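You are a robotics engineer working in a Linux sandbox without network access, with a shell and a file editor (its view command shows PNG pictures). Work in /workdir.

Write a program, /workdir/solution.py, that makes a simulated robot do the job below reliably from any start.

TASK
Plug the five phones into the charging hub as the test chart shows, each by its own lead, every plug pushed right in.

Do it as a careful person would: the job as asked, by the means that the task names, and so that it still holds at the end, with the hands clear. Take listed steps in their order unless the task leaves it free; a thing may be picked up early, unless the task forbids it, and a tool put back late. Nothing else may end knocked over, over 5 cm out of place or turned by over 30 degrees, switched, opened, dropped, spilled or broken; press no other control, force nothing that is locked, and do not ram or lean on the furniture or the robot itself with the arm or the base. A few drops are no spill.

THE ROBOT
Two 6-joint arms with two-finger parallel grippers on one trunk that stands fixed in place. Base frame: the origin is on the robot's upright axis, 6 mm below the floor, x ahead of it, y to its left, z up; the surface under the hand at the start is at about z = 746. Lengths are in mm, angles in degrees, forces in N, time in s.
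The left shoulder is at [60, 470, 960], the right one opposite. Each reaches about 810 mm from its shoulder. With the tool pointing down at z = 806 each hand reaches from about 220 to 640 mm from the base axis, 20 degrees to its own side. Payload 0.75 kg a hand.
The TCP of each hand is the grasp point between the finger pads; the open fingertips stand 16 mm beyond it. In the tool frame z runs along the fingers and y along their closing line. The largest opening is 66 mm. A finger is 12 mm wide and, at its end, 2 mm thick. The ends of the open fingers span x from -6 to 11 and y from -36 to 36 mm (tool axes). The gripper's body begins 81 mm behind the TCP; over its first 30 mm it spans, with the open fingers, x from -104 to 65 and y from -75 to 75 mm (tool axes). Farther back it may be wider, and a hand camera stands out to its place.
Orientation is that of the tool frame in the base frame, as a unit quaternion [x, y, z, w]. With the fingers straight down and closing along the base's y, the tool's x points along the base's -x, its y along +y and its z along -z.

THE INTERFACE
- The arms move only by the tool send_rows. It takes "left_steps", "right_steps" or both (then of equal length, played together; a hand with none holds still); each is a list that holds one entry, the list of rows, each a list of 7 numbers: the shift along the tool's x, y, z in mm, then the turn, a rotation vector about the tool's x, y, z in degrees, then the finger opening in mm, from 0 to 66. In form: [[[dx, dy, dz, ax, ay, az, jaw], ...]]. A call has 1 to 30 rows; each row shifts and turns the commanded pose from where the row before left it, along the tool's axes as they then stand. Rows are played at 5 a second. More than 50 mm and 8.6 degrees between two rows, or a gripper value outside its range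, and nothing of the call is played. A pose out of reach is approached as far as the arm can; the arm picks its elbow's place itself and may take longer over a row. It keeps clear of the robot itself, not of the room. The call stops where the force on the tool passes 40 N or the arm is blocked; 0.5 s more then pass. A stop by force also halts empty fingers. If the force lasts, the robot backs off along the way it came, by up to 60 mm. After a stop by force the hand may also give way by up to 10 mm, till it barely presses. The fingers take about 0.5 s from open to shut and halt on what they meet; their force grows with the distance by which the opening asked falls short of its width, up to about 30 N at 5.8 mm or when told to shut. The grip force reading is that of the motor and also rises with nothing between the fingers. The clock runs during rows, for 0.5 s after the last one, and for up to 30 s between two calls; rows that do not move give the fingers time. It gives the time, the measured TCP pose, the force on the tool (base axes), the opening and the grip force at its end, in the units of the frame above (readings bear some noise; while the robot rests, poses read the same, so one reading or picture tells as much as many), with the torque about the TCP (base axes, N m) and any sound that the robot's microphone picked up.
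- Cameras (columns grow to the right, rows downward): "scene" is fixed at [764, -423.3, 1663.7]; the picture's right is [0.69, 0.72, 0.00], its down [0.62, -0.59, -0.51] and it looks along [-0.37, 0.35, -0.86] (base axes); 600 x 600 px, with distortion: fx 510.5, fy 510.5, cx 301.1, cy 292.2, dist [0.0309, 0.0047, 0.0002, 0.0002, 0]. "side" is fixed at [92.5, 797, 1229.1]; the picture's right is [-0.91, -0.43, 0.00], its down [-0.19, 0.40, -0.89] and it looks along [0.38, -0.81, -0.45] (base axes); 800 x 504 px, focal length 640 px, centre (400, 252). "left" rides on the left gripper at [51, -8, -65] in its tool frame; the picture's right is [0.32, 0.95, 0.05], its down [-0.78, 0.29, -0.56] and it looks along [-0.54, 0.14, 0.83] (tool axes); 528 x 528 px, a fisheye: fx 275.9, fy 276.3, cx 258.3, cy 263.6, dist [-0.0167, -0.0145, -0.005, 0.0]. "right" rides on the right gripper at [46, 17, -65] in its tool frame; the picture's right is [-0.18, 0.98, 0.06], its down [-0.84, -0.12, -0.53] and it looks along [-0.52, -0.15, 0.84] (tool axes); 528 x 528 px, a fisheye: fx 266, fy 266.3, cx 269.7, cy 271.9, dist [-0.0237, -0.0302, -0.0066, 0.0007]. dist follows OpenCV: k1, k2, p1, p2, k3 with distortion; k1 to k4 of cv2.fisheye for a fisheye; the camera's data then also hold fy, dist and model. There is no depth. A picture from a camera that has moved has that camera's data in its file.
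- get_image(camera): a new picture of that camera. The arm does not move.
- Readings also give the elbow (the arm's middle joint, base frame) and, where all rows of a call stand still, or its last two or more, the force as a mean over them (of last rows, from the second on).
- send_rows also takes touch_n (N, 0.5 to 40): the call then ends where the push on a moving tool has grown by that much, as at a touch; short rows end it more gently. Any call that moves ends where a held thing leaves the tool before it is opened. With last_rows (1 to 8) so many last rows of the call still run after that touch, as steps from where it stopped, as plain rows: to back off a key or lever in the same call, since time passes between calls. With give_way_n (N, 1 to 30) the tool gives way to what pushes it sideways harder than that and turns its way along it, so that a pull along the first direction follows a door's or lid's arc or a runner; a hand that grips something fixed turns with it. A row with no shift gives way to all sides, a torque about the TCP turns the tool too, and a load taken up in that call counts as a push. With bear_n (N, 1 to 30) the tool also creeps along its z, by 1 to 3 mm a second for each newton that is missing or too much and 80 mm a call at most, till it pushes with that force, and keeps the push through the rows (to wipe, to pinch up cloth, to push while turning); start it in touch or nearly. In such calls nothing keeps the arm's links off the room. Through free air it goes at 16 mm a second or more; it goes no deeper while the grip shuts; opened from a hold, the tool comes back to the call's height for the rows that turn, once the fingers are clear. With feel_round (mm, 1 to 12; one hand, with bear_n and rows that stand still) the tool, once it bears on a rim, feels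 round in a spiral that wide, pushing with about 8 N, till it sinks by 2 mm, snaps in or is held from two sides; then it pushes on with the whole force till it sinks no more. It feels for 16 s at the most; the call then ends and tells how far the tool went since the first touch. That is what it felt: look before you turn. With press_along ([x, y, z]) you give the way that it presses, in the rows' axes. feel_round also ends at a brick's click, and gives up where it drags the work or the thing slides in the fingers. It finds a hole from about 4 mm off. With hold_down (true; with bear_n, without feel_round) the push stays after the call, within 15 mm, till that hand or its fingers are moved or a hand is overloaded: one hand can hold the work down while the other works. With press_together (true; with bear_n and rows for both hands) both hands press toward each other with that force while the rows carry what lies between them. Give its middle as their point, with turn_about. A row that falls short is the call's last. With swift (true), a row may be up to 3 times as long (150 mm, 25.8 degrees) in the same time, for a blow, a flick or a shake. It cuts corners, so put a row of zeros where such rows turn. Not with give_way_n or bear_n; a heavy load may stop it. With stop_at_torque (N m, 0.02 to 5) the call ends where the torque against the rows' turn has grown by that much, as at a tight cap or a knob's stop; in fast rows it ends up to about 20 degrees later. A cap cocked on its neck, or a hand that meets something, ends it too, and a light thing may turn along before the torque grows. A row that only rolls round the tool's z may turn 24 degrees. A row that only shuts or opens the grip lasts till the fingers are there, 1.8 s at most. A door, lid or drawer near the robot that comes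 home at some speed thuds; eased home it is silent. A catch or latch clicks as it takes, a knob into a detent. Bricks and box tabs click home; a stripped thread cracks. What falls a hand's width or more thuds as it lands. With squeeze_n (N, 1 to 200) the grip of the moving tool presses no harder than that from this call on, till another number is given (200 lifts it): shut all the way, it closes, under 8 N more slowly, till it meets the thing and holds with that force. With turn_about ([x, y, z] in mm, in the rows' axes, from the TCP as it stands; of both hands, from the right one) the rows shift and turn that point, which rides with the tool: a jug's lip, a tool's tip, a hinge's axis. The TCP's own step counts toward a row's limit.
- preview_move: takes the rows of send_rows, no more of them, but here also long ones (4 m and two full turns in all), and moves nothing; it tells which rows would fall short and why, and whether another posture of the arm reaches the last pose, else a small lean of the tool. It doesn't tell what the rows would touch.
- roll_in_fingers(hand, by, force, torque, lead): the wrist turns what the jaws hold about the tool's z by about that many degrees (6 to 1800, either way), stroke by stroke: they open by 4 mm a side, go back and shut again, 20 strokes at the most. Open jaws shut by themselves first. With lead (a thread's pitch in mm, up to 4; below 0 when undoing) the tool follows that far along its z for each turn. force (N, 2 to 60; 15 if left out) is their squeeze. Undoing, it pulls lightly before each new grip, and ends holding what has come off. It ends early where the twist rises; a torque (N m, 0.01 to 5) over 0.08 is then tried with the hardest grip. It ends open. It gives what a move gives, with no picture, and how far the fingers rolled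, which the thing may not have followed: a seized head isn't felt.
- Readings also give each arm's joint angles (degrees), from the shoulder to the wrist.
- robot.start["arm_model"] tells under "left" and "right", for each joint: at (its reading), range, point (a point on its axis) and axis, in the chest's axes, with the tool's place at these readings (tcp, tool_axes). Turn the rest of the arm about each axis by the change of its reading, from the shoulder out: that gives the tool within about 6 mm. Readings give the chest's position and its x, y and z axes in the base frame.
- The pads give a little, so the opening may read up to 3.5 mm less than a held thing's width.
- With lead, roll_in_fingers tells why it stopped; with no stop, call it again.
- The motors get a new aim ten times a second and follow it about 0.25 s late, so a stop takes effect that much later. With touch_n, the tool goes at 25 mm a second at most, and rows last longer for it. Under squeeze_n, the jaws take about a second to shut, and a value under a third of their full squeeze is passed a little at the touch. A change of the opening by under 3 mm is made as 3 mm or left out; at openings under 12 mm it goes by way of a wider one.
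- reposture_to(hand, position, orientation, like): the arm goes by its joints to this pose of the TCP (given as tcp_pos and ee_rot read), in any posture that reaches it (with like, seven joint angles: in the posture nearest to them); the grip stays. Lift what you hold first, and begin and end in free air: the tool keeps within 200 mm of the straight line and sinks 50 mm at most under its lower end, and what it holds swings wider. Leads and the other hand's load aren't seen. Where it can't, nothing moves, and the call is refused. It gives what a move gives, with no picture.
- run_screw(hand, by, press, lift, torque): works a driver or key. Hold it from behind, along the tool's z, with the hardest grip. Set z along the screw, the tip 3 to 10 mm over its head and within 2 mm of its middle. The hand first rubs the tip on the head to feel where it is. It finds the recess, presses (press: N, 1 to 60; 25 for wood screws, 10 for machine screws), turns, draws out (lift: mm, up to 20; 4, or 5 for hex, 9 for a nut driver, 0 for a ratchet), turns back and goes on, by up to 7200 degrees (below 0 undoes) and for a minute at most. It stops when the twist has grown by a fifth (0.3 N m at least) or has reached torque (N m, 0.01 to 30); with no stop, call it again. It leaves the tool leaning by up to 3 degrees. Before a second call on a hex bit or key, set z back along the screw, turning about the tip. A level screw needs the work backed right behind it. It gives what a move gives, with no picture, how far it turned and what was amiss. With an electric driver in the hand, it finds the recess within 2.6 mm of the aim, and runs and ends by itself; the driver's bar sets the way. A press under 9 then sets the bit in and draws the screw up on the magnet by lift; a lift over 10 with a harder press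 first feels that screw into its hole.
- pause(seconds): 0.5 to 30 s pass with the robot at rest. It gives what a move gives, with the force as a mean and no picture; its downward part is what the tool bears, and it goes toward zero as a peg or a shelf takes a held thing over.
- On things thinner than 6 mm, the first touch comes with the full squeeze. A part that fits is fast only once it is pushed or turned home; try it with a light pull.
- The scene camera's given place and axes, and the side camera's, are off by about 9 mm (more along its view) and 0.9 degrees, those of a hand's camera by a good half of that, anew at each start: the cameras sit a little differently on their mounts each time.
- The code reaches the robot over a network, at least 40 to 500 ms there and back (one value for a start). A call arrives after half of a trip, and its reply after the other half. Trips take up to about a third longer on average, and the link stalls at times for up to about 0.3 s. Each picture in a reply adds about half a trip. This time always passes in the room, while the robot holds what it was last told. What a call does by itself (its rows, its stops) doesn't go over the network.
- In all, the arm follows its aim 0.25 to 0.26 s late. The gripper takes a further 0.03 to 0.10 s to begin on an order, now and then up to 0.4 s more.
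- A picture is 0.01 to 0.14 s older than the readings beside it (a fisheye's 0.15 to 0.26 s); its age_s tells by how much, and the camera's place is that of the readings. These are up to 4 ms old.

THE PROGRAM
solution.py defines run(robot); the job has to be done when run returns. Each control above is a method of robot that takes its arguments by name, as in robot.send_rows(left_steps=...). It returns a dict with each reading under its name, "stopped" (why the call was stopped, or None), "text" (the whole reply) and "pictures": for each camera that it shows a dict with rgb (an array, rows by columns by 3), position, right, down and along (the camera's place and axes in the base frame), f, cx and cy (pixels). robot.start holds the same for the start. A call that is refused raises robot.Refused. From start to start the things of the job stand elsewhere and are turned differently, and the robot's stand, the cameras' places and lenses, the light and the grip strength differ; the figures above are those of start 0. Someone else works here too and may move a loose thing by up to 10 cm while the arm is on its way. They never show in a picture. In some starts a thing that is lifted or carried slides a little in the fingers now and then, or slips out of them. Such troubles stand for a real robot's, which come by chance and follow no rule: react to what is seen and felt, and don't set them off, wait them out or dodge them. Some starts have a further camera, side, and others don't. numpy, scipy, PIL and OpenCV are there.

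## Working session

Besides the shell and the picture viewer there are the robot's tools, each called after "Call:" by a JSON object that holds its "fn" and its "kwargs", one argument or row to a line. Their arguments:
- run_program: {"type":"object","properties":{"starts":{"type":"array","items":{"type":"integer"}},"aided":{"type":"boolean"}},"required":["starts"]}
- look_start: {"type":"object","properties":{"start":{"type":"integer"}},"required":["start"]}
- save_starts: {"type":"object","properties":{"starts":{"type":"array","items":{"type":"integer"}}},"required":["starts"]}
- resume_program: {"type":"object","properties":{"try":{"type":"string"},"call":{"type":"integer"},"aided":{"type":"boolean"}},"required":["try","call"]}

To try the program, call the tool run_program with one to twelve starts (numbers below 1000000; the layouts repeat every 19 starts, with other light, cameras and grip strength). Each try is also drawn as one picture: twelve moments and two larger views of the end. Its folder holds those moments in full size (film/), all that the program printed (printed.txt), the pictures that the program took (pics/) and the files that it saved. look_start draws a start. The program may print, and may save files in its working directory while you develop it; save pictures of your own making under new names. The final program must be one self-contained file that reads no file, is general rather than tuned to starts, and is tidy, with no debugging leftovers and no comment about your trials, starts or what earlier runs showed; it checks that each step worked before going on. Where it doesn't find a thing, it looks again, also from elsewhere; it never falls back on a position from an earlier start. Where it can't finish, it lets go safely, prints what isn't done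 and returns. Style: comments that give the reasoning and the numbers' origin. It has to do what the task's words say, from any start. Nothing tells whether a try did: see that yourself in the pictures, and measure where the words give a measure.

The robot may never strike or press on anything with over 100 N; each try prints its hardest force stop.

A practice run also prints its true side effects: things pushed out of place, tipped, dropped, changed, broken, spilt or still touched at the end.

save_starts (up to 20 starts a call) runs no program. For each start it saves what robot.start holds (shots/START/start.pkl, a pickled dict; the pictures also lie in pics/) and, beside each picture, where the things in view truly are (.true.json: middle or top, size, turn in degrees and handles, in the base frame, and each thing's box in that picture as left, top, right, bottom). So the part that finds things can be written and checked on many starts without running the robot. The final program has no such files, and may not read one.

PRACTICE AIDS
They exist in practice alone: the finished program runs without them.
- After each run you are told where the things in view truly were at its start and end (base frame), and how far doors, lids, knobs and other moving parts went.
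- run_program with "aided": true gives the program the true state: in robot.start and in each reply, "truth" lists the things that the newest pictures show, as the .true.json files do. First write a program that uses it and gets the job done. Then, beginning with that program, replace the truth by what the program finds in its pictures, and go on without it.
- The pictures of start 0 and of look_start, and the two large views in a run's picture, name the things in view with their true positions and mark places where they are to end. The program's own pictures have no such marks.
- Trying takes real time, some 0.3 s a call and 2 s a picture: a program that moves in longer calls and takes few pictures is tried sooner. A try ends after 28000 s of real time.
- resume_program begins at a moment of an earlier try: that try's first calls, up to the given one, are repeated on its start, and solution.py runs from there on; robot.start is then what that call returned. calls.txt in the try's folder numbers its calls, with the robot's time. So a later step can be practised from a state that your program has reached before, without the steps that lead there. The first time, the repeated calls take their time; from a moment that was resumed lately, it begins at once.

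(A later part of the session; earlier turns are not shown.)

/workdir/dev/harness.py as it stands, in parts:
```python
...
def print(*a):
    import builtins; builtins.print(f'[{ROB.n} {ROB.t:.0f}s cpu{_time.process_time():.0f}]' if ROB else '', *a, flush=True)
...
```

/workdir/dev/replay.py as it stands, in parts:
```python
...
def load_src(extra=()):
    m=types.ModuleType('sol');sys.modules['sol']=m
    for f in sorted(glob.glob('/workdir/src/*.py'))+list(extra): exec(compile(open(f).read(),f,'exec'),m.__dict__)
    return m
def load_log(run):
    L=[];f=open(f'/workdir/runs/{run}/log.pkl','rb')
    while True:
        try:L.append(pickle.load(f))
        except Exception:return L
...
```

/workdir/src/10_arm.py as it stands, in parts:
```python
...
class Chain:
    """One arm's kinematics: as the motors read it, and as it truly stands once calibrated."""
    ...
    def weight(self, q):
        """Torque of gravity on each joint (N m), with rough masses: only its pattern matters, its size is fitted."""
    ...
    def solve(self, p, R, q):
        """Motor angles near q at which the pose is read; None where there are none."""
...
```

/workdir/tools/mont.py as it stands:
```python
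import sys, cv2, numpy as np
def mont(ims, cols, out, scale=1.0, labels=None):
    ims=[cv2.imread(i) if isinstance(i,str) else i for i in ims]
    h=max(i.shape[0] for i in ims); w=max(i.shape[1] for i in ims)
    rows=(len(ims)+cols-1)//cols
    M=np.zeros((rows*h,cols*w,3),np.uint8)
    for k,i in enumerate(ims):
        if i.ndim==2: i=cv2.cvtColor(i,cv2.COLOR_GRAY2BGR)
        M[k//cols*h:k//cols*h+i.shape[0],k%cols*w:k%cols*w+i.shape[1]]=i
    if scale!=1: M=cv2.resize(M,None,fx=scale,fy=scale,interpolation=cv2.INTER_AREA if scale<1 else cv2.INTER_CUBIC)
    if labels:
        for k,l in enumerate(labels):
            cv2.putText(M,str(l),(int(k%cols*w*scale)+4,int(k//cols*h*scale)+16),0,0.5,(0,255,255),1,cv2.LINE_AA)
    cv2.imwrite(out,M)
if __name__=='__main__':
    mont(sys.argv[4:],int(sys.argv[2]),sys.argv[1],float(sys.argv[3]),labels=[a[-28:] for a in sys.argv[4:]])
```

```bash
cd /workdir && cat src/50_plugs.py dev/harness.py dev/replay.py
```

```text
# ---------------------------------------------------------------- plugs

# Length, width, height and edge radius of a plug's body, metal nose and strain relief, measured in pictures.
PLUG_PARTS = {"wide": np.array([[26.7, 16.35, 8.6, 1.1], [9.2, 12.4, 4.5, 0.3], [8.2, 5.7, 5.7, 2.85]]),
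              "slim": np.array([[23.9, 12.3, 6.7, 1.1], [6.8, 8.6, 2.6, 0.5], [8.2, 5.7, 5.7, 2.85]])}
CABLE = 3.5         # its thickness
LYING = 4.0         # height of a lying plug's middle
CLEAR = 2.3         # a plug in plain view has a clarity of 2.7 to 5, one behind a cable about 2 or less
# White and grey differ only in brightness, so pictures are first sorted by hue alone.
HUES = {"red": "red", "blue": "blue", "yellow": "yellow", "white": "white", "grey": "white"}


class Shape:
    """A kind of plug. Its frame lies in the middle of the body, x toward the nose."""

    def __init__(self, port):
        self.kind = port.kind
        body, nose, relief = PLUG_PARTS[self.kind] * port.scale
        self.length, self.width, self.height = body[:3]
        self.nose = nose[0]
        self.tip = np.array([body[0] / 2 + nose[0], 0, 0])
        self.parts = [(np.array([x, 0, 0]), part[:3], part[3]) for x, part in
                      ((0, body), ((body[0] + nose[0]) / 2, nose), (-(body[0] + relief[0]) / 2, relief))]

    def corners(self):
        """Of body, relief, the first 14 mm of cable (too stiff to bend much), nose, and as much room ahead of it."""
        body, nose, relief = (middle + CORNERS * (size - 0.4 * radius * np.array([0, 1, 1]))
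                              for middle, size, radius in self.parts)
        cable = [relief[:, 0].min() - 7, 0, 0] + CORNERS * [14, CABLE, CABLE]
        return np.array([body, relief, cable, nose, self.tip + [5, 0, 0] + CORNERS * [10, CABLE, CABLE]])

    def top(self):
        """Points on the body's upper face, clear of its edges."""
        return plane_grid(UP * self.height / 2, *np.eye(3)[:2], self.length / 2 - 4, self.width / 2 - 3, 1.5).reshape(-1, 3)

    def edges(self, eye):
        """Runs of three points, about 4 mm long, on the edges that face the eye; and the part each is on."""
        runs, owners = [], []
        for part, (middle, size, radius) in enumerate(self.parts):
            half = size / 2 - radius
            for k, *signs in itertools.product(range(3), (-1, 1), (-1, 1)):
                others = [axis for axis in range(3) if axis != k]
                facing = (eye - middle)[others] * signs - half[others]
                if facing.max() > 0 and half[k] > 1:
                    count = max(1, round(half[k] / 2))
                    # A rounded edge shows as a line along its middle, or where the sight line grazes it.
                    outward = unit(np.ones(2) if facing.min() > 0 else np.abs(facing[::-1]))
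                    points = np.empty((3 * count, 3))
                    points[:, k] = np.linspace(-half[k], half[k], 3 * count + 2)[1:-1]
                    points[:, others] = (half[others] + radius * outward) * signs
                    runs.extend((points + middle).reshape(-1, 3, 3))
                    owners += [part] * count
        return np.array(runs), np.array(owners)


def hue_maps(rgb, lens, **nearby):
    """For wood and for each hue of lead, how surely each pixel has it; `nearby` gives colours seen on the spot."""
    def tint(colour):
        return ((colour + 3) / (colour.sum(-1, keepdims=True) + 9)).astype(np.float32)

    colours = {hue: lens.white * LEAD_COLOURS[hue] for hue in HUES.values()} | {"wood": lens.wood} | nearby
    seen = tint(rgb)
    off = {hue: np.linalg.norm(seen - tint(colour), axis=-1) for hue, colour in colours.items()}
    likeness = np.exp(-np.array(list(off.values())) / 0.015)
    lit = rgb.max(-1) > 0.25 * lens.wood.max()
    maps = dict(zip(colours, likeness / (likeness.sum(0) + np.float32(1e-30)) * lit))
    # Blurred together, blue and wood look white.
    halo = maps["white"] * cv2.dilate(maps["blue"], np.ones((5, 5))) * cv2.dilate(maps["wood"], np.ones((5, 5)))
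    maps["white"] -= halo
    bluish = off["blue"] < 1.5 * off["wood"]        # being darker, blue shows less in an even blend
    maps["blue"] += halo * bluish
    maps["wood"] += halo * ~bluish
    return maps


# How well a plug's outline fits a picture (shared over joint area), and how the plug lies then.
Fit = collections.namedtuple("Fit", "overlap centre yaw")


class Sighting:
    """Something plug-like on the bench, as one picture shows it, with the best fit of each kind of plug."""

    def __init__(self, fits, shade):
        self.fits, self.shade = fits, shade
        self.overlap, self.centre = max(fits.values(), key=lambda fit: fit.overlap)[:2]


class Plan:
    """One picture laid out on the bench at a millimetre a cell, sorted by hue."""

    HALF = 42               # half the side of a plug's stencil
    EDGE = HALF + 5         # and of the patch that it is slid over

    def __init__(self, view, centre, reach, solids):
        self.view = view
        reach += self.EDGE
        self.points = plane_grid(centre, -np.eye(3)[1], np.eye(3)[0], reach, reach, 1.0)
        pixels = view.project(self.points).astype(np.float32)
        self.rgb = cv2.remap(blur(view.rgb.astype(np.float32), 0.7), pixels, None, cv2.INTER_LINEAR)
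        line = view.eye - self.points
        steep = np.linalg.norm(line, axis=-1) < 2.6 * line[..., 2]
        self.free = cv2.remap(view.unblocked(1), pixels, None, cv2.INTER_NEAREST) * steep
        for corners in solids:
            cv2.fillConvexPoly(self.free, cv2.convexHull(self.cells(corners).astype(np.int32)), 0)
        self.maps = {hue: share * self.free for hue, share in hue_maps(self.rgb, view.lens).items()}
        self.known = sum(self.maps.values())

    def cells(self, points):
        """(column, row) at which points appear."""
        eye, first = self.view.eye, self.points[0, 0]
        spots = eye + (points - eye) * (eye[2] - first[2]) / np.maximum(eye[2] - points[..., 2:], 2.0)
        return (first - spots)[..., 1::-1]

    def stencils(self, shape, spot, yaw, on_side):
        """Where a plug lying there shows its colour, where its nose, and the fringe round it."""
        middle = spot + UP * ((shape.width if on_side else shape.height) / 2 - LYING)
        corners = middle + shape.corners @ (heading(yaw) @ turn([on_side * np.pi / 2, 0, 0])).T
        canvas, layers = np.zeros((4 * (2 * self.HALF + 1),) * 2, np.uint8), []
        for outline in 4 * (self.cells(corners) - self.cells(spot) + self.HALF) + 2:
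            cv2.fillConvexPoly(canvas, cv2.convexHull(outline.astype(np.int32)), 255)
            layers.append(canvas.copy())
        colour, whole, ahead = (cv2.resize(layer, None, fx=0.25, fy=0.25, interpolation=cv2.INTER_AREA) / np.float32(255)
                                for layer in layers[2:])
        return colour, whole - colour, cv2.dilate(ahead, cv2.getStructuringElement(cv2.MORPH_ELLIPSE, (11, 11))) - whole

    def sighting(self, shapes, hue, row, column):
        """Fit each kind of plug, flat and on its narrow side, to the blob at this cell."""
        near, around, core = (np.s_[row - half:row + half + 1, column - half:column + half + 1] for half in (self.EDGE, 24, 2))
        # Sheen and shadow shift the colours, so the blob is cut out again by its own and that of the wood round it.
        wood = self.rgb[around][self.maps["wood"][around] > 0.5]
        wood = np.percentile(wood, 60, axis=0) if len(wood) > 100 else self.view.lens.wood
        colour = np.median(self.rgb[core], (0, 1))
        maps = hue_maps(self.rgb[near], self.view.lens, wood=wood, **{hue: colour})
        own, metal, spot = maps[hue] * self.free[near], maps["white"] * self.free[near], self.points[row, column]
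        # What is hidden may be more of the same thing, so it counts half against the plug's ending there.
        beyond = own + (1 - self.known[near]) / 2

        def fit(shape, yaw, on_side):
            body, nose, fringe = self.stencils(shape, spot, yaw, on_side)
            hit, tipped, spilt = (cv2.matchTemplate(image, stencil, cv2.TM_CCORR) for image, stencil in (
                (own, body), (metal, nose), (beyond, fringe if hue == "white" else fringe + nose)))
            place, overlap, _ = peak((hit + tipped / 2) / (body.sum() + nose.sum() / 2 + spilt)) or (np.full(2, 5), 0.0, 0.0)
            return Fit(overlap - 0.03 * on_side, spot - np.r_[place - 5, 0], wrap(yaw))        # flat is likelier

        def best(fits):
            return max(fits, key=lambda one: one.overlap)

        rough = best(fit(shapes[1], yaw, False) for yaw in np.radians(range(0, 360, 15))).yaw
        fits = {}
        for shape in shapes:
            tried = []
            for on_side in (False, True):
                found = best(fit(shape, rough + way + step, on_side) for way in (0, np.pi) for step in np.radians([-9, 0, 9]))
                for step in np.radians([4, 2, 1]):
                    found = best([found, fit(shape, found.yaw - step, on_side), fit(shape, found.yaw + step, on_side)])
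                tried.append(found)
            fits[shape] = best(tried)
        # The wood lies in the same light as the plug, so this ratio tells white from grey.
        return Sighting(fits, (colour[1] + 1) / wood[1])

    def sightings(self, shapes, hue):
        """Plugs in this picture: spots of a lead's hue, thicker than its cable, that a plug's outline fits."""
        thick = blur(self.maps[hue], 3.5) - 0.5 * blur(self.maps[hue], 14.0)
        thick = blur(thick * (thick > 0.44), 5.0)
        spots = (thick == cv2.dilate(thick, np.ones((13, 13)))) & (thick > 0.1)
        spots &= cv2.blur(self.maps["wood"], (51, 51)) > 0.25
        inner = np.s_[self.EDGE:-self.EDGE, self.EDGE:-self.EDGE]
        found = [self.sighting(shapes, hue, row, column) for row, column in np.argwhere(spots[inner]) + self.EDGE]
        return [one for one in found if one.overlap > 0.5 and not any(
            other.overlap > one.overlap and np.linalg.norm(other.centre - one.centre) < 9 for other in found)]


def hidden(points, eye, corners):
    """Which points the convex solid with these corners hides from the eye."""
    planes = ConvexHull(corners).equations
    outside, slope = planes[:, :3] @ eye + planes[:, 3], (points - eye) @ planes[:, :3].T + 1e-12
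    crossing = -outside / slope
    return np.where(slope < 0, crossing, 0).max(-1) < np.minimum(np.where(slope > 0, crossing, 1).min(-1), 1)


class Hold:
    """A plug between an arm's fingers: its middle and axes in the tool frame."""

    # How far it may sit from where it was meant to: along, across, up (mm); roll, pitch, yaw. The pads fix
    # three of these; in their own plane it can slide and pivot.
    PLAY = np.r_[1.5, 0.5, 0.8, np.radians([2.0, 2.5, 1.5])]

    def __init__(self, arm, shape, centre, axes):
        self.arm, self.shape, self.centre, self.axes = arm, shape, centre, axes

    @property
    def tip(self):
        return self.centre + self.axes @ self.shape.tip

    def tool_pose(self, centre, axes):
        """Where the tool has to be for the plug to have this pose."""
        R = axes @ self.axes.T
        return centre - R @ self.centre, R

    def at_port(self, port, tip):
        """The tool's pose with the plug in line with a port and its tip at this place of the port's frame."""
        return self.tool_pose(port.centre + port.axes @ (tip - self.shape.tip), port.axes)

    def changed(self, change):
        return Hold(self.arm, self.shape, self.centre + self.axes @ change[:3], self.axes @ turn(change[3:]))

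    def pixels(self, view, points, changes):
        """Where points of the plug appear, for each of these small changes of its pose."""
        eye, eye_axes = view.chain.mount()
        points = changes[:, None, :3] + points @ Rotation.from_rotvec(-changes[:, 3:]).as_matrix()
        return view.lens.project((points - (eye - self.centre) @ self.axes) @ (self.axes.T @ eye_axes)).astype(np.float32)

    def strangeness(self, view, hue):
        """How unlike the plug each pixel is, from 0 to 1. Its colour is taken from where it is meant to be."""
        rgb = blur(view.rgb.astype(np.float32), 1.0)
        top = self.pixels(view, self.shape.top, np.zeros((1, 6)))
        colours = cv2.remap(rgb, top, None, cv2.INTER_LINEAR)[0]
        fitting = cv2.remap(hue_maps(rgb, view.lens)[hue], top, None, cv2.INTER_LINEAR)[0]
        colour = np.median(colours[fitting >= np.median(fitting)], axis=0)
        brighter = np.log((rgb.sum(-1) + 9) / (colour.sum() + 9))
        # Within the hand's shadow the plug is about half as bright as outside it.
        off = ((chroma(rgb) - chroma(colour)) ** 2).sum(-1) / (0.12 + 0.25 * np.linalg.norm(chroma(colour) - chroma(view.lens.white))) ** 2
        return 1 - np.exp(-off - (brighter / np.where(brighter > 0, 1.0, 0.55)) ** 4).astype(np.float32)

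    def agreement(self, view, strange, sigma):
        """Rates small changes of this pose: contrast across the edges, an even top, and something else ahead."""
        eye = view.chain.mount()[0]
        shape, own_eye = self.shape, (eye - self.centre) @ self.axes

        def behind_fingers(points):
            return np.any([hidden(self.centre + points @ self.axes.T, eye, (FINGER + [0, view.width / 2, 0]) * [1, sense, 1])
                           for sense in (1, -1)], 0)

        runs, owners = shape.edges(own_eye)
        covered = behind_fingers(runs)
        for part, corners in zip((0, 2, -1), shape.corners):
            covered |= hidden(runs, own_eye, corners) & (owners != part)[:, None]
        runs = runs[covered.sum(1) < 2].reshape(-1, 3)
        top = shape.top[~behind_fingers(shape.top)]
        if len(runs) < 18 or len(top) < 10:
            return lambda changes: np.full(len(changes), -10.0)
        rgb = 100 * np.log(blur(view.rgb.astype(np.float32), sigma) + 40)
        slopes = [cv2.Scharr(rgb, -1, *axis, scale=1 / 32) for axis in ((1, 0), (0, 1))]
        strange = blur(strange, sigma)
        flaws = 0.5 * np.sqrt(np.linalg.norm(slopes, axis=(0, 3))) + 3 * strange
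        ahead = plane_grid(shape.tip + [1, 0, shape.height / 2], *np.eye(3)[:2], 2, 2, 2.0).reshape(-1, 3)

        def rate(changes):
            on_edges = self.pixels(view, runs, changes)
            gx, gy = (cv2.remap(slope, on_edges, None, cv2.INTER_CUBIC).reshape(len(changes), -1, 3, 3).mean(2) for slope in slopes)
            along = on_edges[:, 2::3] - on_edges[:, ::3]
            length = np.linalg.norm(along, axis=-1) + 1e-6
            contrast = np.linalg.norm(gx * along[..., 1:] - gy * along[..., :1], axis=-1) / length
            # The square root lets faint edges count beside strong ones.
            return (np.average(np.sqrt(contrast), axis=1, weights=length)
                    + 0.7 * cv2.remap(strange, self.pixels(view, ahead, changes), None, cv2.INTER_LINEAR).mean(1)
                    - cv2.remap(flaws, self.pixels(view, top, changes), None, cv2.INTER_LINEAR, borderValue=5).mean(1))

        return rate

    def measured(self, view, hue, in_port=False):
        """The hold that the picture shows, and how clear its edges are.

        Random poses are tried and drawn in round the best of them (the cross-entropy method), first on a blurred
        picture. They start from several pitches in case the plug has pivoted; in a port, from several depths.
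        """
        chance, results, strange = np.random.default_rng(0), [], self.strangeness(view, hue)
        free = np.array([1, 0, 0, 0, 0, 0] if in_port else [1, 0, 1, 0, 1, 0], bool)
        for way, width in ((0, 0.7), (0, 2.0), (-1, 2.0), (1, 2.0)):
            total = np.array([-4.5 * abs(way) + 1.5 * way, 0, 0, 0, 0, 0] if in_port else [0, 0, 0, 0, way / 4, 0])
            for sigma, spread in ((1.2 * width, np.where(free, width, 0.7)), (0.7, 0.5)):
                rate = self.changed(total).agreement(view, strange, sigma)
                mean, covariance = np.zeros(6), np.diag((self.PLAY * spread) ** 2)
                for _ in range(10):
                    changes = chance.multivariate_normal(mean, covariance, 300)
                    off = ((total + changes) / self.PLAY) ** 2
                    score = rate(changes) - np.where(free, 0.03 * np.log1p(off), 0.015 * off).sum(1)
                    best = changes[np.argsort(-score)[:40]]
                    mean, covariance = best.mean(0), 0.75 * np.cov(best.T) + 0.25 * covariance
                total = total + mean
            results.append((score.max(), total))
        clarity, total = max(results, key=lambda result: result[0])
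        print('fit', [round(float(r[0]), 2) for r in results], total[:3], np.degrees(total[3:]))  #DBG
        return self.changed(total), clarity




# ---- development harness
import pickle as _pk, sys as _sys, time as _time, types as _types, traceback as _tb, os as _os
np.set_printoptions(suppress=True, linewidth=200, precision=2)
_mod = _types.ModuleType('sol'); _sys.modules['sol'] = _mod
for _k, _v in list(globals().items()):
    if isinstance(_v, type) and _v.__module__ == __name__: _v.__module__ = 'sol'; setattr(_mod, _k, _v)
class _Rob:
    def __init__(s, r):
        s.r = r; s.start = r.start; s.Refused = r.Refused; s.f = open('log.pkl', 'wb'); _pk.dump(('start', {}, dict(r.start)), s.f); s.n = 0; s.t = 0; s.truth = {t['name']: t for t in r.start.get('truth') or []}
    def __getattr__(s, k):
        def call(**kw):
            s.n += 1
            try: o = getattr(s.r, k)(**kw)
            except s.Refused as e:
                print('REFUSED', k, e); _pk.dump((k, kw, str(e)), s.f); raise
            s.t = o.get('time_s', s.t)
            for t in o.get('truth') or []: s.truth[t['name']] = t
            ex = [l for l in o['text'].split('\n') if not l.startswith(('time_s', 'left_', 'right_', 'chest', 'left joints', 'right joints', 'head pan', 'taken', 'stops so far'))]
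            if ex and k != 'preview_move': print('   ROBOT:', ex)
            o2 = dict(o); o2['pictures'] = {c: {a: b for a, b in p.items() if a != 'rgb'} for c, p in o['pictures'].items()}
            for c, p in o['pictures'].items(): o2['pictures'][c]['png'] = cv2.imencode('.png', p['rgb'], [cv2.IMWRITE_PNG_COMPRESSION, 1])[1]
            _pk.dump((k, kw, o2), s.f); s.f.flush()
            return o
        return call
ROB = None
def print(*a):
    import builtins; builtins.print(f'[{ROB.n} {ROB.t:.0f}s cpu{_time.process_time():.0f}]' if ROB else '', *a, flush=True)
class _P(_pk.Pickler):
    def persistent_id(s, o): return 'rob' if o is ROB else None
class _U(_pk.Unpickler):
    def persistent_load(s, i): return ROB
def snapshot(o):
    with open(f'snap_{ROB.n}.pkl', 'wb') as f: _P(f).dump(o)
    print('snapshot', ROB.n)
def restore(p): return _U(open(p, 'rb')).load()
_run = run
def run(robot):
    global ROB
    _sys.stdout = open('out.txt', 'w', buffering=1); ROB = _Rob(robot)
    try: _run(ROB)
    except BaseException: print(_tb.format_exc()); _sys.stderr.write('CRASH ' + _tb.format_exc()[-300:])
_measured = Hold.measured
def _logged(self, view, *a, **k):
    out = _measured(self, view, *a, **k)
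    with open('fits.pkl', 'ab') as f:
        _P(f).dump(dict(n=ROB.n, shape=self.shape, centre=self.centre, axes=self.axes, args=a, out=(out[0].centre, out[0].axes, out[1]), q=view.q, side=view.side, by=_sys._getframe(1).f_code.co_name))
    return out
Hold.measured = _logged
import os
os.environ['OMP_NUM_THREADS']=os.environ['OPENBLAS_NUM_THREADS']='1'
import pickle,glob,sys,types,cv2,numpy as np
sys.path.insert(0,'/workdir/tools')
from mont import mont
np.set_printoptions(suppress=True,linewidth=200,precision=2)
def load_src(extra=()):
    m=types.ModuleType('sol');sys.modules['sol']=m
    for f in sorted(glob.glob('/workdir/src/*.py'))+list(extra): exec(compile(open(f).read(),f,'exec'),m.__dict__)
    return m
def load_log(run):
    L=[];f=open(f'/workdir/runs/{run}/log.pkl','rb')
    while True:
        try:L.append(pickle.load(f))
        except Exception:return L
def unpack(o):
    o=dict(o);o['pictures']={c:(dict(p,rgb=cv2.imdecode(p['png'],1)) if 'png' in p else p) for c,p in o['pictures'].items()};return o
class End(BaseException):pass
class Replay:
    class Refused(Exception):pass
    def __init__(s,run):s.L=load_log(run);s.start=s.L[0][2];s.n=0;s.truth={t['name']:t for t in s.start.get('truth') or []}
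    def __getattr__(s,k):
        if k.startswith('__'):raise AttributeError(k)
        def call(**kw):
            s.n+=1
            if s.n>=len(s.L) or s.L[s.n][0]!=k:raise End(f'{s.n} {k}')
            if isinstance(s.L[s.n][2],str):raise s.Refused(s.L[s.n][2])
            for t in s.L[s.n][2].get('truth') or []:s.truth[t['name']]=t
            return unpack(s.L[s.n][2])
        return call
def views_of(S,rob,arms,lo=0,hi=10**9):
    V=[]
    for n,(k,kw,o) in enumerate(rob.L[:hi+1]):
        if isinstance(o,str) or n==0:continue
        if 'left_tcp_pos' in o:last=o
        if k=='get_image' and kw['camera'] in('left','right') and n>=lo:
            a=arms[kw['camera']=='right'];a.take_reading(last);v=S.View(a,unpack(o)['pictures'][a.side]);v.n=n;v.truth=o.get('truth');V.append(v)
    return V
def save(o,p,rob):
    class P(pickle.Pickler):
        def persistent_id(s,x):return 'rob' if x is rob else None
    with open(p,'wb') as f:P(f).dump(o)
def restore(p,rob=None):
    class U(pickle.Unpickler):
        def persistent_load(s,i):return rob
    return U(open(p,'rb')).load()
def up(v):return cv2.rotate(v.rgb[:,:,::-1].copy(),cv2.ROTATE_180)
def world(S,run,k=-1):
    rob=Replay(run);f=sorted(glob.glob(f'/workdir/runs/{run}/snap_*.pkl'),key=lambda s:int(s.split('_')[-1][:-4]))[k]
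    w=restore(f,rob);w.n=int(f.split('_')[-1][:-4])
    for a in w.arms:
        V=[v for v in w.bench.views if v.side==a.side];w.bench.learn_wood(V[:14]);w.bench.learn_white(V)
    if not hasattr(w.station,'chart'):w.station.chart=S.Chart(w.station.at(340,0,178),w.station.yaw)
    return w,rob
def gam(im):return np.clip(255*(np.clip(im,0,255)[:,:,::-1]/255.)**0.75,0,255).astype(np.uint8)
def overlay(S,hold,v,sc=3,half=65):
    eye,ax=v.chain.mount();runs,own=hold.shape.edges((eye-hold.centre)@hold.axes)
    px=v.lens.project((hold.centre+runs@hold.axes.T-eye)@ax);c=v.lens.project((hold.centre-eye)@ax).round().astype(int)
    im=cv2.resize(gam(v.rgb[c[1]-half:c[1]+half,c[0]-half:c[0]+half]),None,fx=sc,fy=sc,interpolation=cv2.INTER_CUBIC)
    e=(eye-hold.centre)@hold.axes;hid=S.hidden(runs,e,hold.shape.corners[0])&(own!=0)[:,None]
    for p in px[~hid]:cv2.circle(im,tuple((((p-c+half+.5)*sc-.5)*16).astype(int)),10,(0,255,0),-1,cv2.LINE_AA,4)
    return cv2.rotate(im,cv2.ROTATE_180)
```

```bash
cd /workdir && cat dev/exp_s.py && ls runs/024_start25 && tail -50 runs/024_start25/out.txt | cut -c1-180 && sed -n 100,106p runs/024_start25/calls.txt | cut -c1-400
```

```text
def run(robot):
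    w = Workshop(robot); arm = w.arms[0]
    for a in w.arms: a.regain(); w.park(a)
    R = tool_axes(0, np.radians(31)); p = np.array([440., 20, w.bench.z + 130]); X = np.eye(3)[0]
    def show(t): print(t, arm.p - p, np.degrees(arm.order - arm.q))
    arm.move(p - 40 * X, R); arm.move(p - 10 * X, R, 5)
    arm.move(p, R, 2.5); show('at'); o1 = arm.order.copy()
    d = (arm.chain.true_solve(p + X, R, arm.q) - arm.chain.true_solve(p, R, arm.q))
    b = (arm.lag(arm.q, np.ones(6)) - arm.lag(arm.q, np.zeros(6))) * np.sign(d)
    e = np.radians(np.eye(6)[5])
    for n, j in [(2, 0)] * 3 + [(20, 0.5)] * 3 + [(20, 1)] * 3 + [(20, 2)] * 2 + [(6, 1)] * 3:
        arm.play([o1 - 2.5 * b - 8 * d] * 3)
        arm.play([o1 - 8 * d * (1 - k / n) + j * e * (-1) ** k for k in range(n + 1)] + [o1 - j * e, o1 + j * e, o1]); show(f'runup {n} {j}')
    for k in range(1, 9): arm.play([o1 + d * k * 0.5 + e * s for s in (-1, 1, 0)]); show(f'step {k * .5:.1f}')
    o2 = arm.order.copy()
    for k in (2, 4, 6, 7, 8, 9, 10, 11, 12, 13, 14, 15): arm.play([o2 - b * k / 4 + e * s for s in (-1, 1, 0)]); show(f'back {k / 4}')
calls.txt
film
film.png
log.pkl
out.txt
pics
printed.txt
solution.py
[7 17s cpu1] at [ 0.82 -0.01 -0.29] [-0.17 -0.71 -0.84 -0.29  0.38  0.12]
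[9 20s cpu1] runup 2 0 [-0.2  1.9  0.2] [-0.27 -0.45 -1.26  0.04  0.1  -0.18]
[11 24s cpu1] runup 2 0 [-0.7  2.  -0.8] [-0.33 -0.53 -1.31  0.13  0.07 -0.4 ]
[13 27s cpu1] runup 2 0 [-0.8  1.7 -0.3] [-0.3  -0.5  -1.22 -0.11  0.05 -0.16]
[15 33s cpu1] runup 20 0.5 [-0.6   0.6  -0.71] [-0.34 -0.73 -0.87 -0.15 -0.05 -0.19]
[17 40s cpu1] runup 20 0.5 [-2.   0.9 -0.9] [-0.41 -0.57 -1.16 -0.25 -0.02 -0.23]
[19 47s cpu1] runup 20 0.5 [-2.39  1.39 -1.  ] [-0.43 -0.48 -1.34 -0.19 -0.02 -0.22]
[21 54s cpu1] runup 20 1 [-2.8  1.3 -1.3] [-0.52 -0.46 -1.49  0.03  0.07 -0.81]
[23 60s cpu1] runup 20 1 [-4.4  1.  -1.7] [-0.64 -0.38 -1.68 -0.08  0.1  -0.64]
[25 67s cpu1] runup 20 1 [-3.99  0.48 -1.5 ] [-0.62 -0.26 -1.93  0.07  0.58 -0.79]
[27 74s cpu1] runup 20 2 [-5.69  1.48 -2.4 ] [-0.69 -0.15 -2.21 -0.11  0.42 -1.  ]
[29 81s cpu1] runup 20 2 [-6.1  -0.31 -2.29] [-0.85 -0.3  -1.99  0.06  0.46 -1.16]
[31 85s cpu1] runup 6 1 [-5.41  0.   -2.5 ] [-0.79 -0.33 -1.99  0.14  0.52 -1.48]
[33 89s cpu1] runup 6 1 [-6.39  1.2  -2.4 ] [-0.84 -0.15 -2.29  0.21  0.37 -1.14]
[35 92s cpu1] runup 6 1 [-6.9  0.4 -2.5] [-0.89 -0.16 -2.28  0.11  0.48 -1.09]
[36 94s cpu1] step 0.5 [-6.5  0.5 -3. ] [-0.87 -0.14 -2.39  0.08  0.6  -1.36]
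[37 95s cpu1] step 1.0 [-6.  -0.1 -3.1] [-0.9  -0.29 -2.11  0.    0.42 -1.37]
[38 96s cpu1] step 1.5 [-5.49 -0.01 -3.01] [-0.91 -0.24 -2.21  0.08  0.51 -1.33]
[39 98s cpu1] step 2.0 [-3.8  -1.29 -2.89] [-0.84 -0.41 -1.9   0.02  0.69 -1.12]
[40 99s cpu1] step 2.5 [-4.   -0.49 -3.29] [-0.86 -0.37 -2.01 -0.03  0.5  -1.09]
[41 100s cpu1] step 3.0 [-3.68  0.07 -3.11] [-0.85 -0.25 -2.19 -0.02  0.55 -1.25]
[42 102s cpu1] step 3.5 [-3.99  0.7  -3.4 ] [-0.9  -0.26 -2.19 -0.07  0.24 -1.16]
[43 103s cpu1] step 4.0 [-3.1  0.1 -3.4] [-0.89 -0.23 -2.29  0.04  0.57 -1.21]
[44 104s cpu1] back 0.5 [-3.4  0.6 -3.6] [-0.77 -0.55 -2.1  -0.09  0.5  -0.95]
[45 105s cpu1] back 1.0 [-2.9   0.41 -3.4 ] [-0.64 -0.88 -1.89  0.01  0.68 -1.31]
[46 106s cpu1] back 1.5 [-3.1   1.6  -4.19] [-0.53 -1.21 -1.81  0.11  0.58 -1.45]
[47 108s cpu1] back 1.75 [-3.5  1.9 -4.4] [-0.46 -1.37 -1.71 -0.06  0.51 -1.21]
[48 109s cpu1] back 2.0 [-3.2  2.7 -4.1] [-0.42 -1.48 -1.7   0.22  0.44 -1.69]
[49 110s cpu1] back 2.25 [-3.49  3.   -4.6 ] [-0.37 -1.64 -1.7   0.21  0.48 -1.57]
[50 112s cpu1] back 2.5 [-3.99  2.99 -4.6 ] [-0.34 -1.71 -1.76  0.17  0.63 -1.52]
[51 113s cpu1] back 2.75 [-4.7   3.49 -3.  ] [-0.29 -1.65 -1.69 -0.02  0.39 -1.3 ]
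[52 114s cpu1] back 3.0 [-5.19  3.   -3.  ] [-0.34 -1.83 -1.59  0.11  0.41 -1.52]
[53 115s cpu1] back 3.25 [-6.71  3.61 -1.4 ] [-0.37 -1.61 -1.86  0.03  0.37 -1.23]
[54 116s cpu1] back 3.5 [-6.8   3.1  -0.89] [-0.33 -1.71 -1.79  0.02  0.53 -1.4 ]
[55 118s cpu1] back 3.75 [-6.8   2.89  1.1 ] [-0.34 -1.69 -1.71  0.21  0.5  -1.47]
```

```bash
cd /workdir && head -c 1500 runs/024_start25/calls.txt; echo; sed -n 18,20p runs/024_start25/calls.txt | cut -c1-900; cd dev; python3 -c "
from replay import *
L=load_log('024_start25')
for n in (20,21):
    print(L[n][0]); print(np.array2string(np.array(L[n][1]['left_steps'][0]),precision=4)); print(L[n][2]['text'])
"
```

```text
1 0.9 s reposture_to
2 4.2 s send_rows
3 5.0 s reposture_to
4 8.3 s send_rows
5 12.6 s send_rows
6 15.0 s send_rows
7 17.3 s send_rows
8 18.5 s send_rows
9 20.4 s send_rows
10 21.7 s send_rows
11 23.5 s send_rows
12 24.8 s send_rows
13 26.6 s send_rows
14 27.9 s send_rows
15 33.3 s send_rows
16 34.6 s send_rows
17 40.0 s send_rows
18 41.3 s send_rows
19 46.9 s send_rows
20 48.1 s send_rows
21 53.8 s send_rows
22 55.0 s send_rows
23 60.5 s send_rows
24 61.7 s send_rows
25 67.2 s send_rows
26 68.5 s send_rows
27 73.9 s send_rows
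28 75.2 s send_rows
29 80.6 s send_rows
30 81.9 s send_rows
31 84.6 s send_rows
32 85.9 s send_rows
33 88.6 s send_rows
34 89.8 s send_rows
35 92.5 s send_rows
36 93.7 s send_rows
37 95.0 s send_rows
38 96.5 s send_rows
39 97.7 s send_rows
40 99.0 s send_rows
41 100.2 s send_rows
42 101.5 s send_rows
43 102.7 s send_rows
44 104.0 s send_rows
45 105.2 s send_rows
46 106.5 s send_rows
47 107.7 s send_rows
48 109.0 s send_rows
49 110.2 s send_rows
50 111.5 s send_rows
51 112.7 s send_rows
52 114.0 s send_rows
53 115.3 s send_rows
54 116.5 s send_rows
55 117.8 s send_rows

18 41.3 s send_rows
19 46.9 s send_rows
20 48.1 s send_rows
send_rows
[[  6.4391  -0.365  -15.9814   0.3238  -0.3932   0.1173  66.    ]
 [  0.       0.       0.       0.       0.       0.      66.    ]
 [  0.       0.       0.       0.       0.       0.      66.    ]]
time_s: 48.1
left_tcp_pos: [428.5, 23.2, 870.1]
left_ee_rot: [0.0, 0.964, 0.007, 0.266]
left_wrist_force: [3.9, -5.4, -0.3]
left_mean force: [3.41, -5.07, -1.02]
left_torque: [0.03, 0.07, 0.04]
left_width: 65.9
left_finger_force: 0.0
left_joint angles: [59.4, 40.9, 0.0, 69.8, -32.0, 57.5, 74.0]
left_elbow: [183.0, 261.9, 1147.9]
right_tcp_pos: [331.6, -430.6, 1032.8]
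right_ee_rot: [0.0, 1.0, 0.0, 0.003]
right_wrist_force: [0.8, -0.4, -1.4]
right_mean force: [-0.29, -0.18, -1.64]
right_torque: [0.07, -0.06, 0.02]
right_width: 65.9
right_finger_force: 0.0
right_joint angles: [8.3, -15.9, 0.0, 112.0, 0.0, 83.6, 8.3]
right_elbow: [35.9, -474.0, 1265.1]
left joints allow a turn about the tool's z of: [250.0, -100.0]
chest position: [0.1, -0.0, 960.1]
chest axes: [[1.0, 0.0, 0.0], [0.0, 1.0, 0.0], [0.0, 0.0, 1.0]]
send_rows
[[ 0.4808  0.4412 11.8224 -0.3143  0.3976 -1.1194 66.    ]
 [-0.3416 -0.0133  0.2073  0.0008 -0.0002  2.     66.    ]
 [-0.3425  0.003   0.2073 -0.0024 -0.0003 -2.     66.    ]
 [-0.3416 -0.0123  0.2074  0.0009 -0.0003  2.     66.    ]
 [-0.3424  0.0041  0.2074 -0.0024 -0.0003 -2.     66.    ]
 [-0.3416 -0.0112  0.2074  0.0009 -0.0003  2.     66.    ]
 [-0.3424  0.0051  0.2075 -0.0024 -0.0004 -1.9999 66.    ]
 [-0.3415 -0.0102  0.2075  0.0009 -0.0003  2.0001 66.    ]
 [-0.3423  0.0062  0.2076 -0.0023 -0.0004 -1.9999 66.    ]
 [-0.3415 -0.0091  0.2076  0.0009 -0.0003  2.0001 66.    ]
 [-0.3422  0.0072  0.2076 -0.0023 -0.0004 -1.9999 66.    ]
 [-0.3415 -0.0081  0.2077  0.0009 -0.0003  2.0001 66.    ]
 [-0.3421  0.0083  0.2077 -0.0023 -0.0004 -1.9999 66.    ]
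 [-0.3414 -0.007   0.2078  0.001  -0.0003  2.0001 66.    ]
 [-0.3421  0.0093  0.2078 -0.0023 -0.0004 -1.9999 66.    ]
 [-0.3414 -0.006   0.2078  0.001  -0.0004  2.0002 66.    ]
 [-0.342   0.0104  0.2079 -0.0023 -0.0004 -1.9998 66.    ]
 [-0.3413 -0.0049  0.2079  0.001  -0.0004  2.0002 66.    ]
 [-0.3419  0.0114  0.2079 -0.0022 -0.0005 -1.9998 66.    ]
 [-0.3413 -0.0039  0.208   0.001  -0.0004  2.0002 66.    ]
 [-0.3418  0.0125  0.208  -0.0022 -0.0005 -1.9998 66.    ]
 [ 0.0004 -0.0019 -0.      0.0016  0.      2.     66.    ]
 [-0.0003  0.002   0.     -0.0016 -0.     -2.     66.    ]
 [ 0.0002 -0.001  -0.      0.0008  0.      1.     66.    ]]
time_s: 53.8
left_tcp_pos: [437.2, 21.3, 870.7]
left_ee_rot: [-0.002, 0.964, 0.001, 0.267]
left_wrist_force: [-3.4, 4.3, 0.1]
left_torque: [0.0, -0.01, -0.01]
left_width: 65.9
left_finger_force: 0.1
left_joint angles: [58.6, 41.8, 0.0, 68.1, -31.6, 57.2, 73.2]
left_elbow: [186.7, 260.9, 1144.0]
right_tcp_pos: [331.6, -430.6, 1032.9]
right_ee_rot: [0.0, 1.0, 0.0, 0.003]
right_wrist_force: [-0.1, -0.3, -2.3]
right_torque: [0.02, -0.06, -0.02]
right_width: 65.9
right_finger_force: 0.0
right_joint angles: [8.3, -15.9, 0.0, 112.0, 0.0, 83.6, 8.3]
right_elbow: [35.9, -474.0, 1265.1]
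left joints allow a turn about the tool's z of: [240.0, -100.0]
chest position: [0.1, -0.0, 960.1]
chest axes: [[1.0, 0.0, 0.0], [0.0, 1.0, 0.0], [0.0, 0.0, 1.0]]
```

```bash
cd /workdir/dev && cat > t30.py <<'EOF'
from replay import *
from scipy.spatial.transform import Rotation as Ro
for run in ('024_start25','023_start25'):
  try: L=load_log(run)
  except Exception as e: print(e); continue
  def sim(f):
    p=np.array(L[1][1]['position']);R=Ro.from_quat(L[1][1]['orientation']).as_matrix();out={}
    for n,(k,kw,o) in enumerate(L):
        if k=='send_rows' and 'left_steps' in kw:
            for r in kw['left_steps'][0]:
                p,R=f(p,R,np.array(r[:3]),np.array(r[3:6]))
            out[n]=(p.copy(),R.copy(),np.array(o['left_tcp_pos']),Ro.from_quat(o['left_ee_rot']).as_matrix())
    return out
  E=lambda w:Ro.from_rotvec(np.radians(w)).as_matrix()
  base=sim(lambda p,R,d,w:(p+R@d,R@E(w)))
  alts={'r1':lambda p,R,d,w:(p+R@d.round(1),R@E(w.round(1))),'r2':lambda p,R,d,w:(p+R@d.round(2),R@E(w.round(2))),
    'pose1':lambda p,R,d,w:((p+R@d).round(1),R@E(w)),'after':lambda p,R,d,w:(p+R@E(w)@d,R@E(w))}
  A={k:sim(f) for k,f in alts.items()}
  for n in list(base)[3::4]:
    p,R,pm,Rm=base[n]
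    print(n,'meas',pm-p,np.degrees(Ro.from_matrix(Rm@R.T).as_rotvec()),*[f'{k} {A[k][n][0]-p}' for k in A])
EOF
python3 t30.py; ls ../runs | tail -4
```

```text
7 meas [ -4.34   1.52 -12.45] [ 0.85  0.86 -0.34] r1 [ 0.65  0.59 -0.5 ] r2 [ 0.12  0.07 -0.11] pose1 [ 0.56 -0.08  0.05] after [ 1.61 -0.13  3.28]
11 meas [ -5.84   3.52 -12.95] [ 1.37  0.87 -0.07] r1 [ 0.62  0.47 -0.52] r2 [ 0.12  0.06 -0.1 ] pose1 [ 0.56 -0.08  0.05] after [1.32 0.2  3.01]
15 meas [ -5.74   2.12 -12.85] [ 1.26  1.01 -0.11] r1 [-0.19  0.34 -0.8 ] r2 [ 0.11  0.05 -0.16] pose1 [ 0.56 -0.08 -0.05] after [1.03 0.52 2.73]
19 meas [ -7.54   2.92 -13.15] [ 1.29  1.12 -0.22] r1 [-1.78  0.2  -1.32] r2 [ 0.09  0.03 -0.28] pose1 [ 0.56 -0.08 -0.25] after [0.73 0.84 2.45]
23 meas [ -9.54   2.52 -13.85] [ 1.26  1.12 -0.11] r1 [-3.38  0.06 -1.84] r2 [ 0.08  0.04 -0.4 ] pose1 [ 0.56 -0.08 -0.45] after [0.42 1.15 2.16]
27 meas [-10.84   3.02 -14.55] [ 1.01  1.12 -0.06] r1 [-4.98 -0.08 -2.37] r2 [ 0.07  0.04 -0.51] pose1 [ 0.56 -0.08 -0.65] after [0.08 1.45 1.86]
31 meas [-10.54   1.52 -14.65] [0.84 1.01 0.13] r1 [-5.96 -0.21 -2.75] r2 [ 0.06  0.03 -0.56] pose1 [ 0.36 -0.08 -0.85] after [-0.25  1.76  1.56]
35 meas [-12.04   1.92 -14.65] [ 1.18  1.12 -0.25] r1 [-6.33 -0.34 -2.98] r2 [ 0.05  0.   -0.53] pose1 [-0.04 -0.08 -1.05] after [-0.56  2.07  1.27]
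39 meas [-10.94   0.18 -15.07] [ 0.82  1.01 -0.23] r1 [-6.33 -0.37 -3.19] r2 [ 0.06  0.01 -0.53] pose1 [-0.04 -0.12 -1.07] after [-0.56  2.04  1.27]
43 meas [-12.24   1.54 -15.59] [ 1.04  1.12 -0.17] r1 [-6.34 -0.41 -3.39] r2 [ 0.07  0.   -0.53] pose1 [-0.04 -0.16 -1.09] after [-0.56  2.01  1.27]
47 meas [ -8.48   3.65 -23.87] [1.55 1.52 0.35] r1 [-6.34 -0.38 -3.37] r2 [ 0.1   0.02 -0.51] pose1 [-0.08 -0.15 -1.07] after [-0.58  2.01  1.26]
51 meas [ -7.28   5.37 -26.6 ] [1.81 1.57 0.63] r1 [-6.48 -0.57 -3.42] r2 [ 0.13  0.03 -0.51] pose1 [-0.08 -0.03 -1.2 ] after [-0.58  2.01  1.26]
55 meas [ -6.97   4.85 -26.62] [1.82 1.47 0.59] r1 [-6.6  -0.51 -3.45] r2 [ 0.13  0.03 -0.51] pose1 [-0.07  0.05 -1.32] after [-0.59  2.01  1.25]
7 meas [ -4.34   1.52 -12.45] [ 0.85  0.86 -0.34] r1 [ 0.65  0.59 -0.5 ] r2 [ 0.12  0.07 -0.11] pose1 [ 0.56 -0.08  0.05] after [ 1.61 -0.13  3.28]
11 meas [ -5.64   1.5  -12.46] [ 0.85  0.87 -0.34] r1 [ 0.69  0.57 -0.56] r2 [ 0.12  0.07 -0.1 ] pose1 [ 0.56 -0.1   0.04] after [ 1.61 -0.13  3.28]
15 meas [ -6.54   3.13 -12.49] [ 0.93  1.01 -0.2 ] r1 [ 0.77  0.52 -0.7 ] r2 [ 0.12  0.07 -0.08] pose1 [ 0.56 -0.17  0.01] after [ 1.61 -0.13  3.28]
19 meas [ -4.35   3.9  -15.3 ] [ 1.18  1.1  -0.09] r1 [ 0.91  0.42 -0.71] r2 [ 0.12  0.07 -0.07] pose1 [ 0.55 -0.3  -0.1 ] after [ 1.61 -0.13  3.28]
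23 meas [ -2.37   4.88 -18.28] [1.53 1.37 0.33] r1 [ 1.12  0.27 -0.58] r2 [ 0.12  0.07 -0.08] pose1 [ 0.53 -0.22 -0.28] after [ 1.61 -0.13  3.28]
27 meas [  0.52   5.13 -22.43] [1.67 1.42 0.21] r1 [ 1.    0.07 -0.65] r2 [ 0.12  0.07 -0.06] pose1 [ 0.52 -0.07 -0.43] after [ 1.6  -0.12  3.28]
31 meas [ -4.94   2.32 -12.25] [ 1.04  0.76 -0.17] r1 [ 0.63  0.02 -0.57] r2 [ 0.12  0.07 -0.07] pose1 [ 0.46  0.02 -0.65] after [ 1.52 -0.07  3.26]
35 meas [ -5.64   2.52 -12.05] [ 1.15  1.01 -0.14] r1 [ 0.4  -0.1  -0.25] r2 [ 0.13  0.05 -0.08] pose1 [ 0.46  0.02 -0.85] after [1.23 0.26 2.98]
39 meas [ -5.94   1.82 -11.75] [ 1.12  0.76 -0.03] r1 [ 0.52 -0.21  0.28] r2 [ 0.08  0.03 -0.15] pose1 [ 0.46  0.02 -1.05] after [0.94 0.59 2.71]
43 meas [ -6.44   2.4  -11.36] [ 0.96  0.87 -0.31] r1 [-0.24 -0.29 -0.06] r2 [ 0.07  0.02 -0.2 ] pose1 [ 0.46 -0.   -1.16] after [0.8  0.76 2.57]
022_start26
023_start19
023_start25
024_start25
```

```bash
cd /workdir/dev && cat > t31.py <<'EOF'
from replay import *
from scipy.spatial.transform import Rotation as Ro
S=load_src()
for run in sys.argv[1:]:
  L=load_log(run)
  for side in('left','right'):
    ch=S.Chain(L[0][2],side)
    E=lambda w:Ro.from_rotvec(np.radians(w)).as_matrix()
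    for name,(a,b) in {'none':(9,9),'1,1':(1,1),'1,2':(1,2),'1,9':(1,9),'2,2':(2,2)}.items():
        out=[];p=None
        for n,(k,kw,o) in enumerate(L):
            if isinstance(o,str):continue
            if k=='reposture_to' and kw['hand']==side: p=np.array(kw['position']);R=Ro.from_quat(kw['orientation']).as_matrix()
            if k=='send_rows' and side+'_steps' in kw:
                for r in kw[side+'_steps'][0]:
                    p,R=p+R@np.round(r[:3],a),R@E(np.round(r[3:6],b))
                if o['stopped']:continue
                q=np.radians(o[side+'_joint angles'])[S.JOINTS]
                if o[side+'_tcp_pos'][2]<830: continue
                od=ch.solve(p,R,q)
                if od is not None and abs(q[4])>.5: out.append(np.r_[np.degrees(od-q),ch.weight(q)])
        out=np.array(out);sd=[]
        for j in range(6):
            A=np.c_[np.ones(len(out)),out[:,6+j]];x=np.linalg.lstsq(A,out[:,j],rcond=None)[0];sd.append((out[:,j]-A@x).std())
        print(run,side,name,len(out),'sd',np.array(sd),'mean',out[:,:6].mean(0))
EOF
python3 t31.py 022_start25 022_start26
```

```text
022_start25 left none 43 sd [0.27 0.64 0.6  0.2  0.36 0.39] mean [-0.03 -0.74 -1.06  0.04  0.22 -0.04]
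022_start25 left 1,1 43 sd [0.53 0.76 0.99 0.59 0.62 0.75] mean [ 0.01 -0.63 -0.92 -0.09 -0.05  0.22]
022_start25 left 1,2 43 sd [0.27 0.62 0.48 0.18 0.21 0.36] mean [-0.02 -0.82 -0.76  0.05 -0.02 -0.05]
022_start25 left 1,9 43 sd [0.25 0.61 0.48 0.19 0.23 0.36] mean [ 0.   -0.81 -0.79  0.03  0.02 -0.01]
022_start25 left 2,2 43 sd [0.28 0.65 0.59 0.19 0.33 0.39] mean [-0.05 -0.75 -1.04  0.06  0.19 -0.07]
022_start25 right none 53 sd [0.25 0.52 0.43 0.14 0.23 0.39] mean [-0.02 -0.91 -0.53 -0.01 -0.01 -0.02]
022_start25 right 1,1 53 sd [0.66 0.73 1.05 0.58 0.79 0.66] mean [-0.58 -1.07 -0.14  0.94 -0.4  -0.22]
022_start25 right 1,2 53 sd [0.24 0.52 0.45 0.14 0.24 0.39] mean [ 0.02 -0.73 -0.79  0.02  0.05 -0.05]
022_start25 right 1,9 53 sd [0.24 0.5  0.46 0.14 0.24 0.38] mean [ 0.03 -0.71 -0.83 -0.    0.08  0.04]
022_start25 right 2,2 53 sd [0.27 0.54 0.42 0.14 0.24 0.41] mean [-0.04 -0.93 -0.49  0.02 -0.05 -0.12]
022_start26 left none 63 sd [0.27 0.67 0.72 0.13 0.38 0.33] mean [ 0.   -0.96 -0.56  0.04  0.   -0.04]
022_start26 left 1,1 63 sd [0.71 1.12 2.12 0.64 1.72 1.06] mean [ 0.31 -0.26 -1.99 -0.4   1.41  0.7 ]
022_start26 left 1,2 63 sd [0.24 0.55 0.49 0.13 0.26 0.32] mean [-0.03 -0.76 -0.81  0.04  0.02 -0.07]
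022_start26 left 1,9 63 sd [0.24 0.58 0.52 0.13 0.29 0.32] mean [-0.04 -0.76 -0.79  0.05  0.02 -0.08]
022_start26 left 2,2 63 sd [0.27 0.62 0.62 0.12 0.31 0.32] mean [ 0.01 -0.96 -0.58  0.03  0.01 -0.03]
022_start26 right none 56 sd [0.25 0.64 0.87 0.22 0.49 0.32] mean [ 0.08 -0.91 -1.27 -0.08  0.32 -0.07]
022_start26 right 1,1 56 sd [0.41 1.23 2.23 0.51 1.36 0.71] mean [ 0.31  0.36 -3.14 -0.23  1.73 -0.37]
022_start26 right 1,2 56 sd [0.26 0.63 0.77 0.21 0.42 0.31] mean [ 0.07 -0.9  -1.22 -0.01  0.26 -0.07]
022_start26 right 1,9 56 sd [0.26 0.63 0.79 0.23 0.43 0.31] mean [ 0.13 -0.93 -1.22 -0.09  0.29 -0.02]
022_start26 right 2,2 56 sd [0.26 0.64 0.85 0.2  0.47 0.33] mean [ 0.03 -0.9  -1.25 -0.    0.28 -0.11]
```

```bash
cd /workdir/dev && cat > t32.py <<'EOF'
from replay import *
from scipy.spatial.transform import Rotation as Ro
S=load_src()
run,side=sys.argv[1:3]
L=load_log(run);ch=S.Chain(L[0][2],side)
E=lambda w:Ro.from_rotvec(np.radians(w)).as_matrix()
out=[]
for n,(k,kw,o) in enumerate(L):
    if isinstance(o,str):print(n,'refused',o);continue
    if k=='reposture_to' and kw['hand']==side: p=np.array(kw['position']);R=Ro.from_quat(kw['orientation']).as_matrix();print(n,'reposture')
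    if k=='send_rows' and side+'_steps' in kw:
        for r in kw[side+'_steps'][0]:
            p,R=p+R@np.round(r[:3],1),R@E(np.round(r[3:6],2))
        if o['stopped']:print(n,o['stopped']);continue
        q=np.radians(o[side+'_joint angles'])[S.JOINTS]
        if o[side+'_tcp_pos'][2]<950: continue
        od=ch.solve(p,R,q);print(n,np.degrees(od-q),o[side+'_tcp_pos'])
EOF
python3 t32.py 022_start26 right
```

```text
3 reposture
4 [-0.11 -0.88 -0.83  0.13 -0.12 -0.  ] [331.7, -430.1, 1033.8]
34 [ 0.39 -0.3  -0.84 -0.04 -0.41  0.35] [340.0, -199.4, 983.9]
36 [-0.21 -1.07 -0.4   0.06  0.33 -0.16] [359.1, -299.8, 971.4]
38 [-0.34 -0.14 -0.19  0.13 -0.03 -0.5 ] [380.8, -428.9, 953.0]
62 [-0.27 -0.99 -0.76  0.01 -0.02 -0.21] [330.8, -429.3, 1031.8]
88 [-0.27 -1.08 -1.07  0.04  0.06 -0.2 ] [328.3, -432.1, 1025.1]
102 [-0.11 -0.99 -1.12  0.09  0.02 -0.06] [328.3, -432.7, 1025.6]
108 [-0.1  -0.82 -0.79 -0.02  0.05  0.05] [329.1, -432.7, 1027.6]
118 [-0.48 -0.73 -0.57  0.08  0.06 -0.57] [330.9, -430.9, 1028.7]
124 [-0.   -0.74 -0.49  0.11 -0.14 -0.06] [329.7, -433.3, 1029.0]
148 [-0.13 -0.86 -1.06  0.26 -0.09 -0.26] [327.9, -433.8, 1025.6]
202 [-0.04 -0.93 -1.02  0.23  0.18 -0.18] [329.0, -433.7, 1025.1]
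255 [ 0.07 -1.31 -0.93  0.25 -0.17 -0.2 ] [329.0, -432.1, 1023.7]
384 [-0.31 -1.4  -1.67  0.12  0.28 -0.39] [327.4, -432.8, 1022.2]
565 [-0.15 -1.29 -0.74  0.25 -0.15 -0.41] [330.0, -433.0, 1027.1]
574 [-0.24 -1.32 -1.63  0.23  0.12 -0.41] [327.4, -432.7, 1023.1]
```

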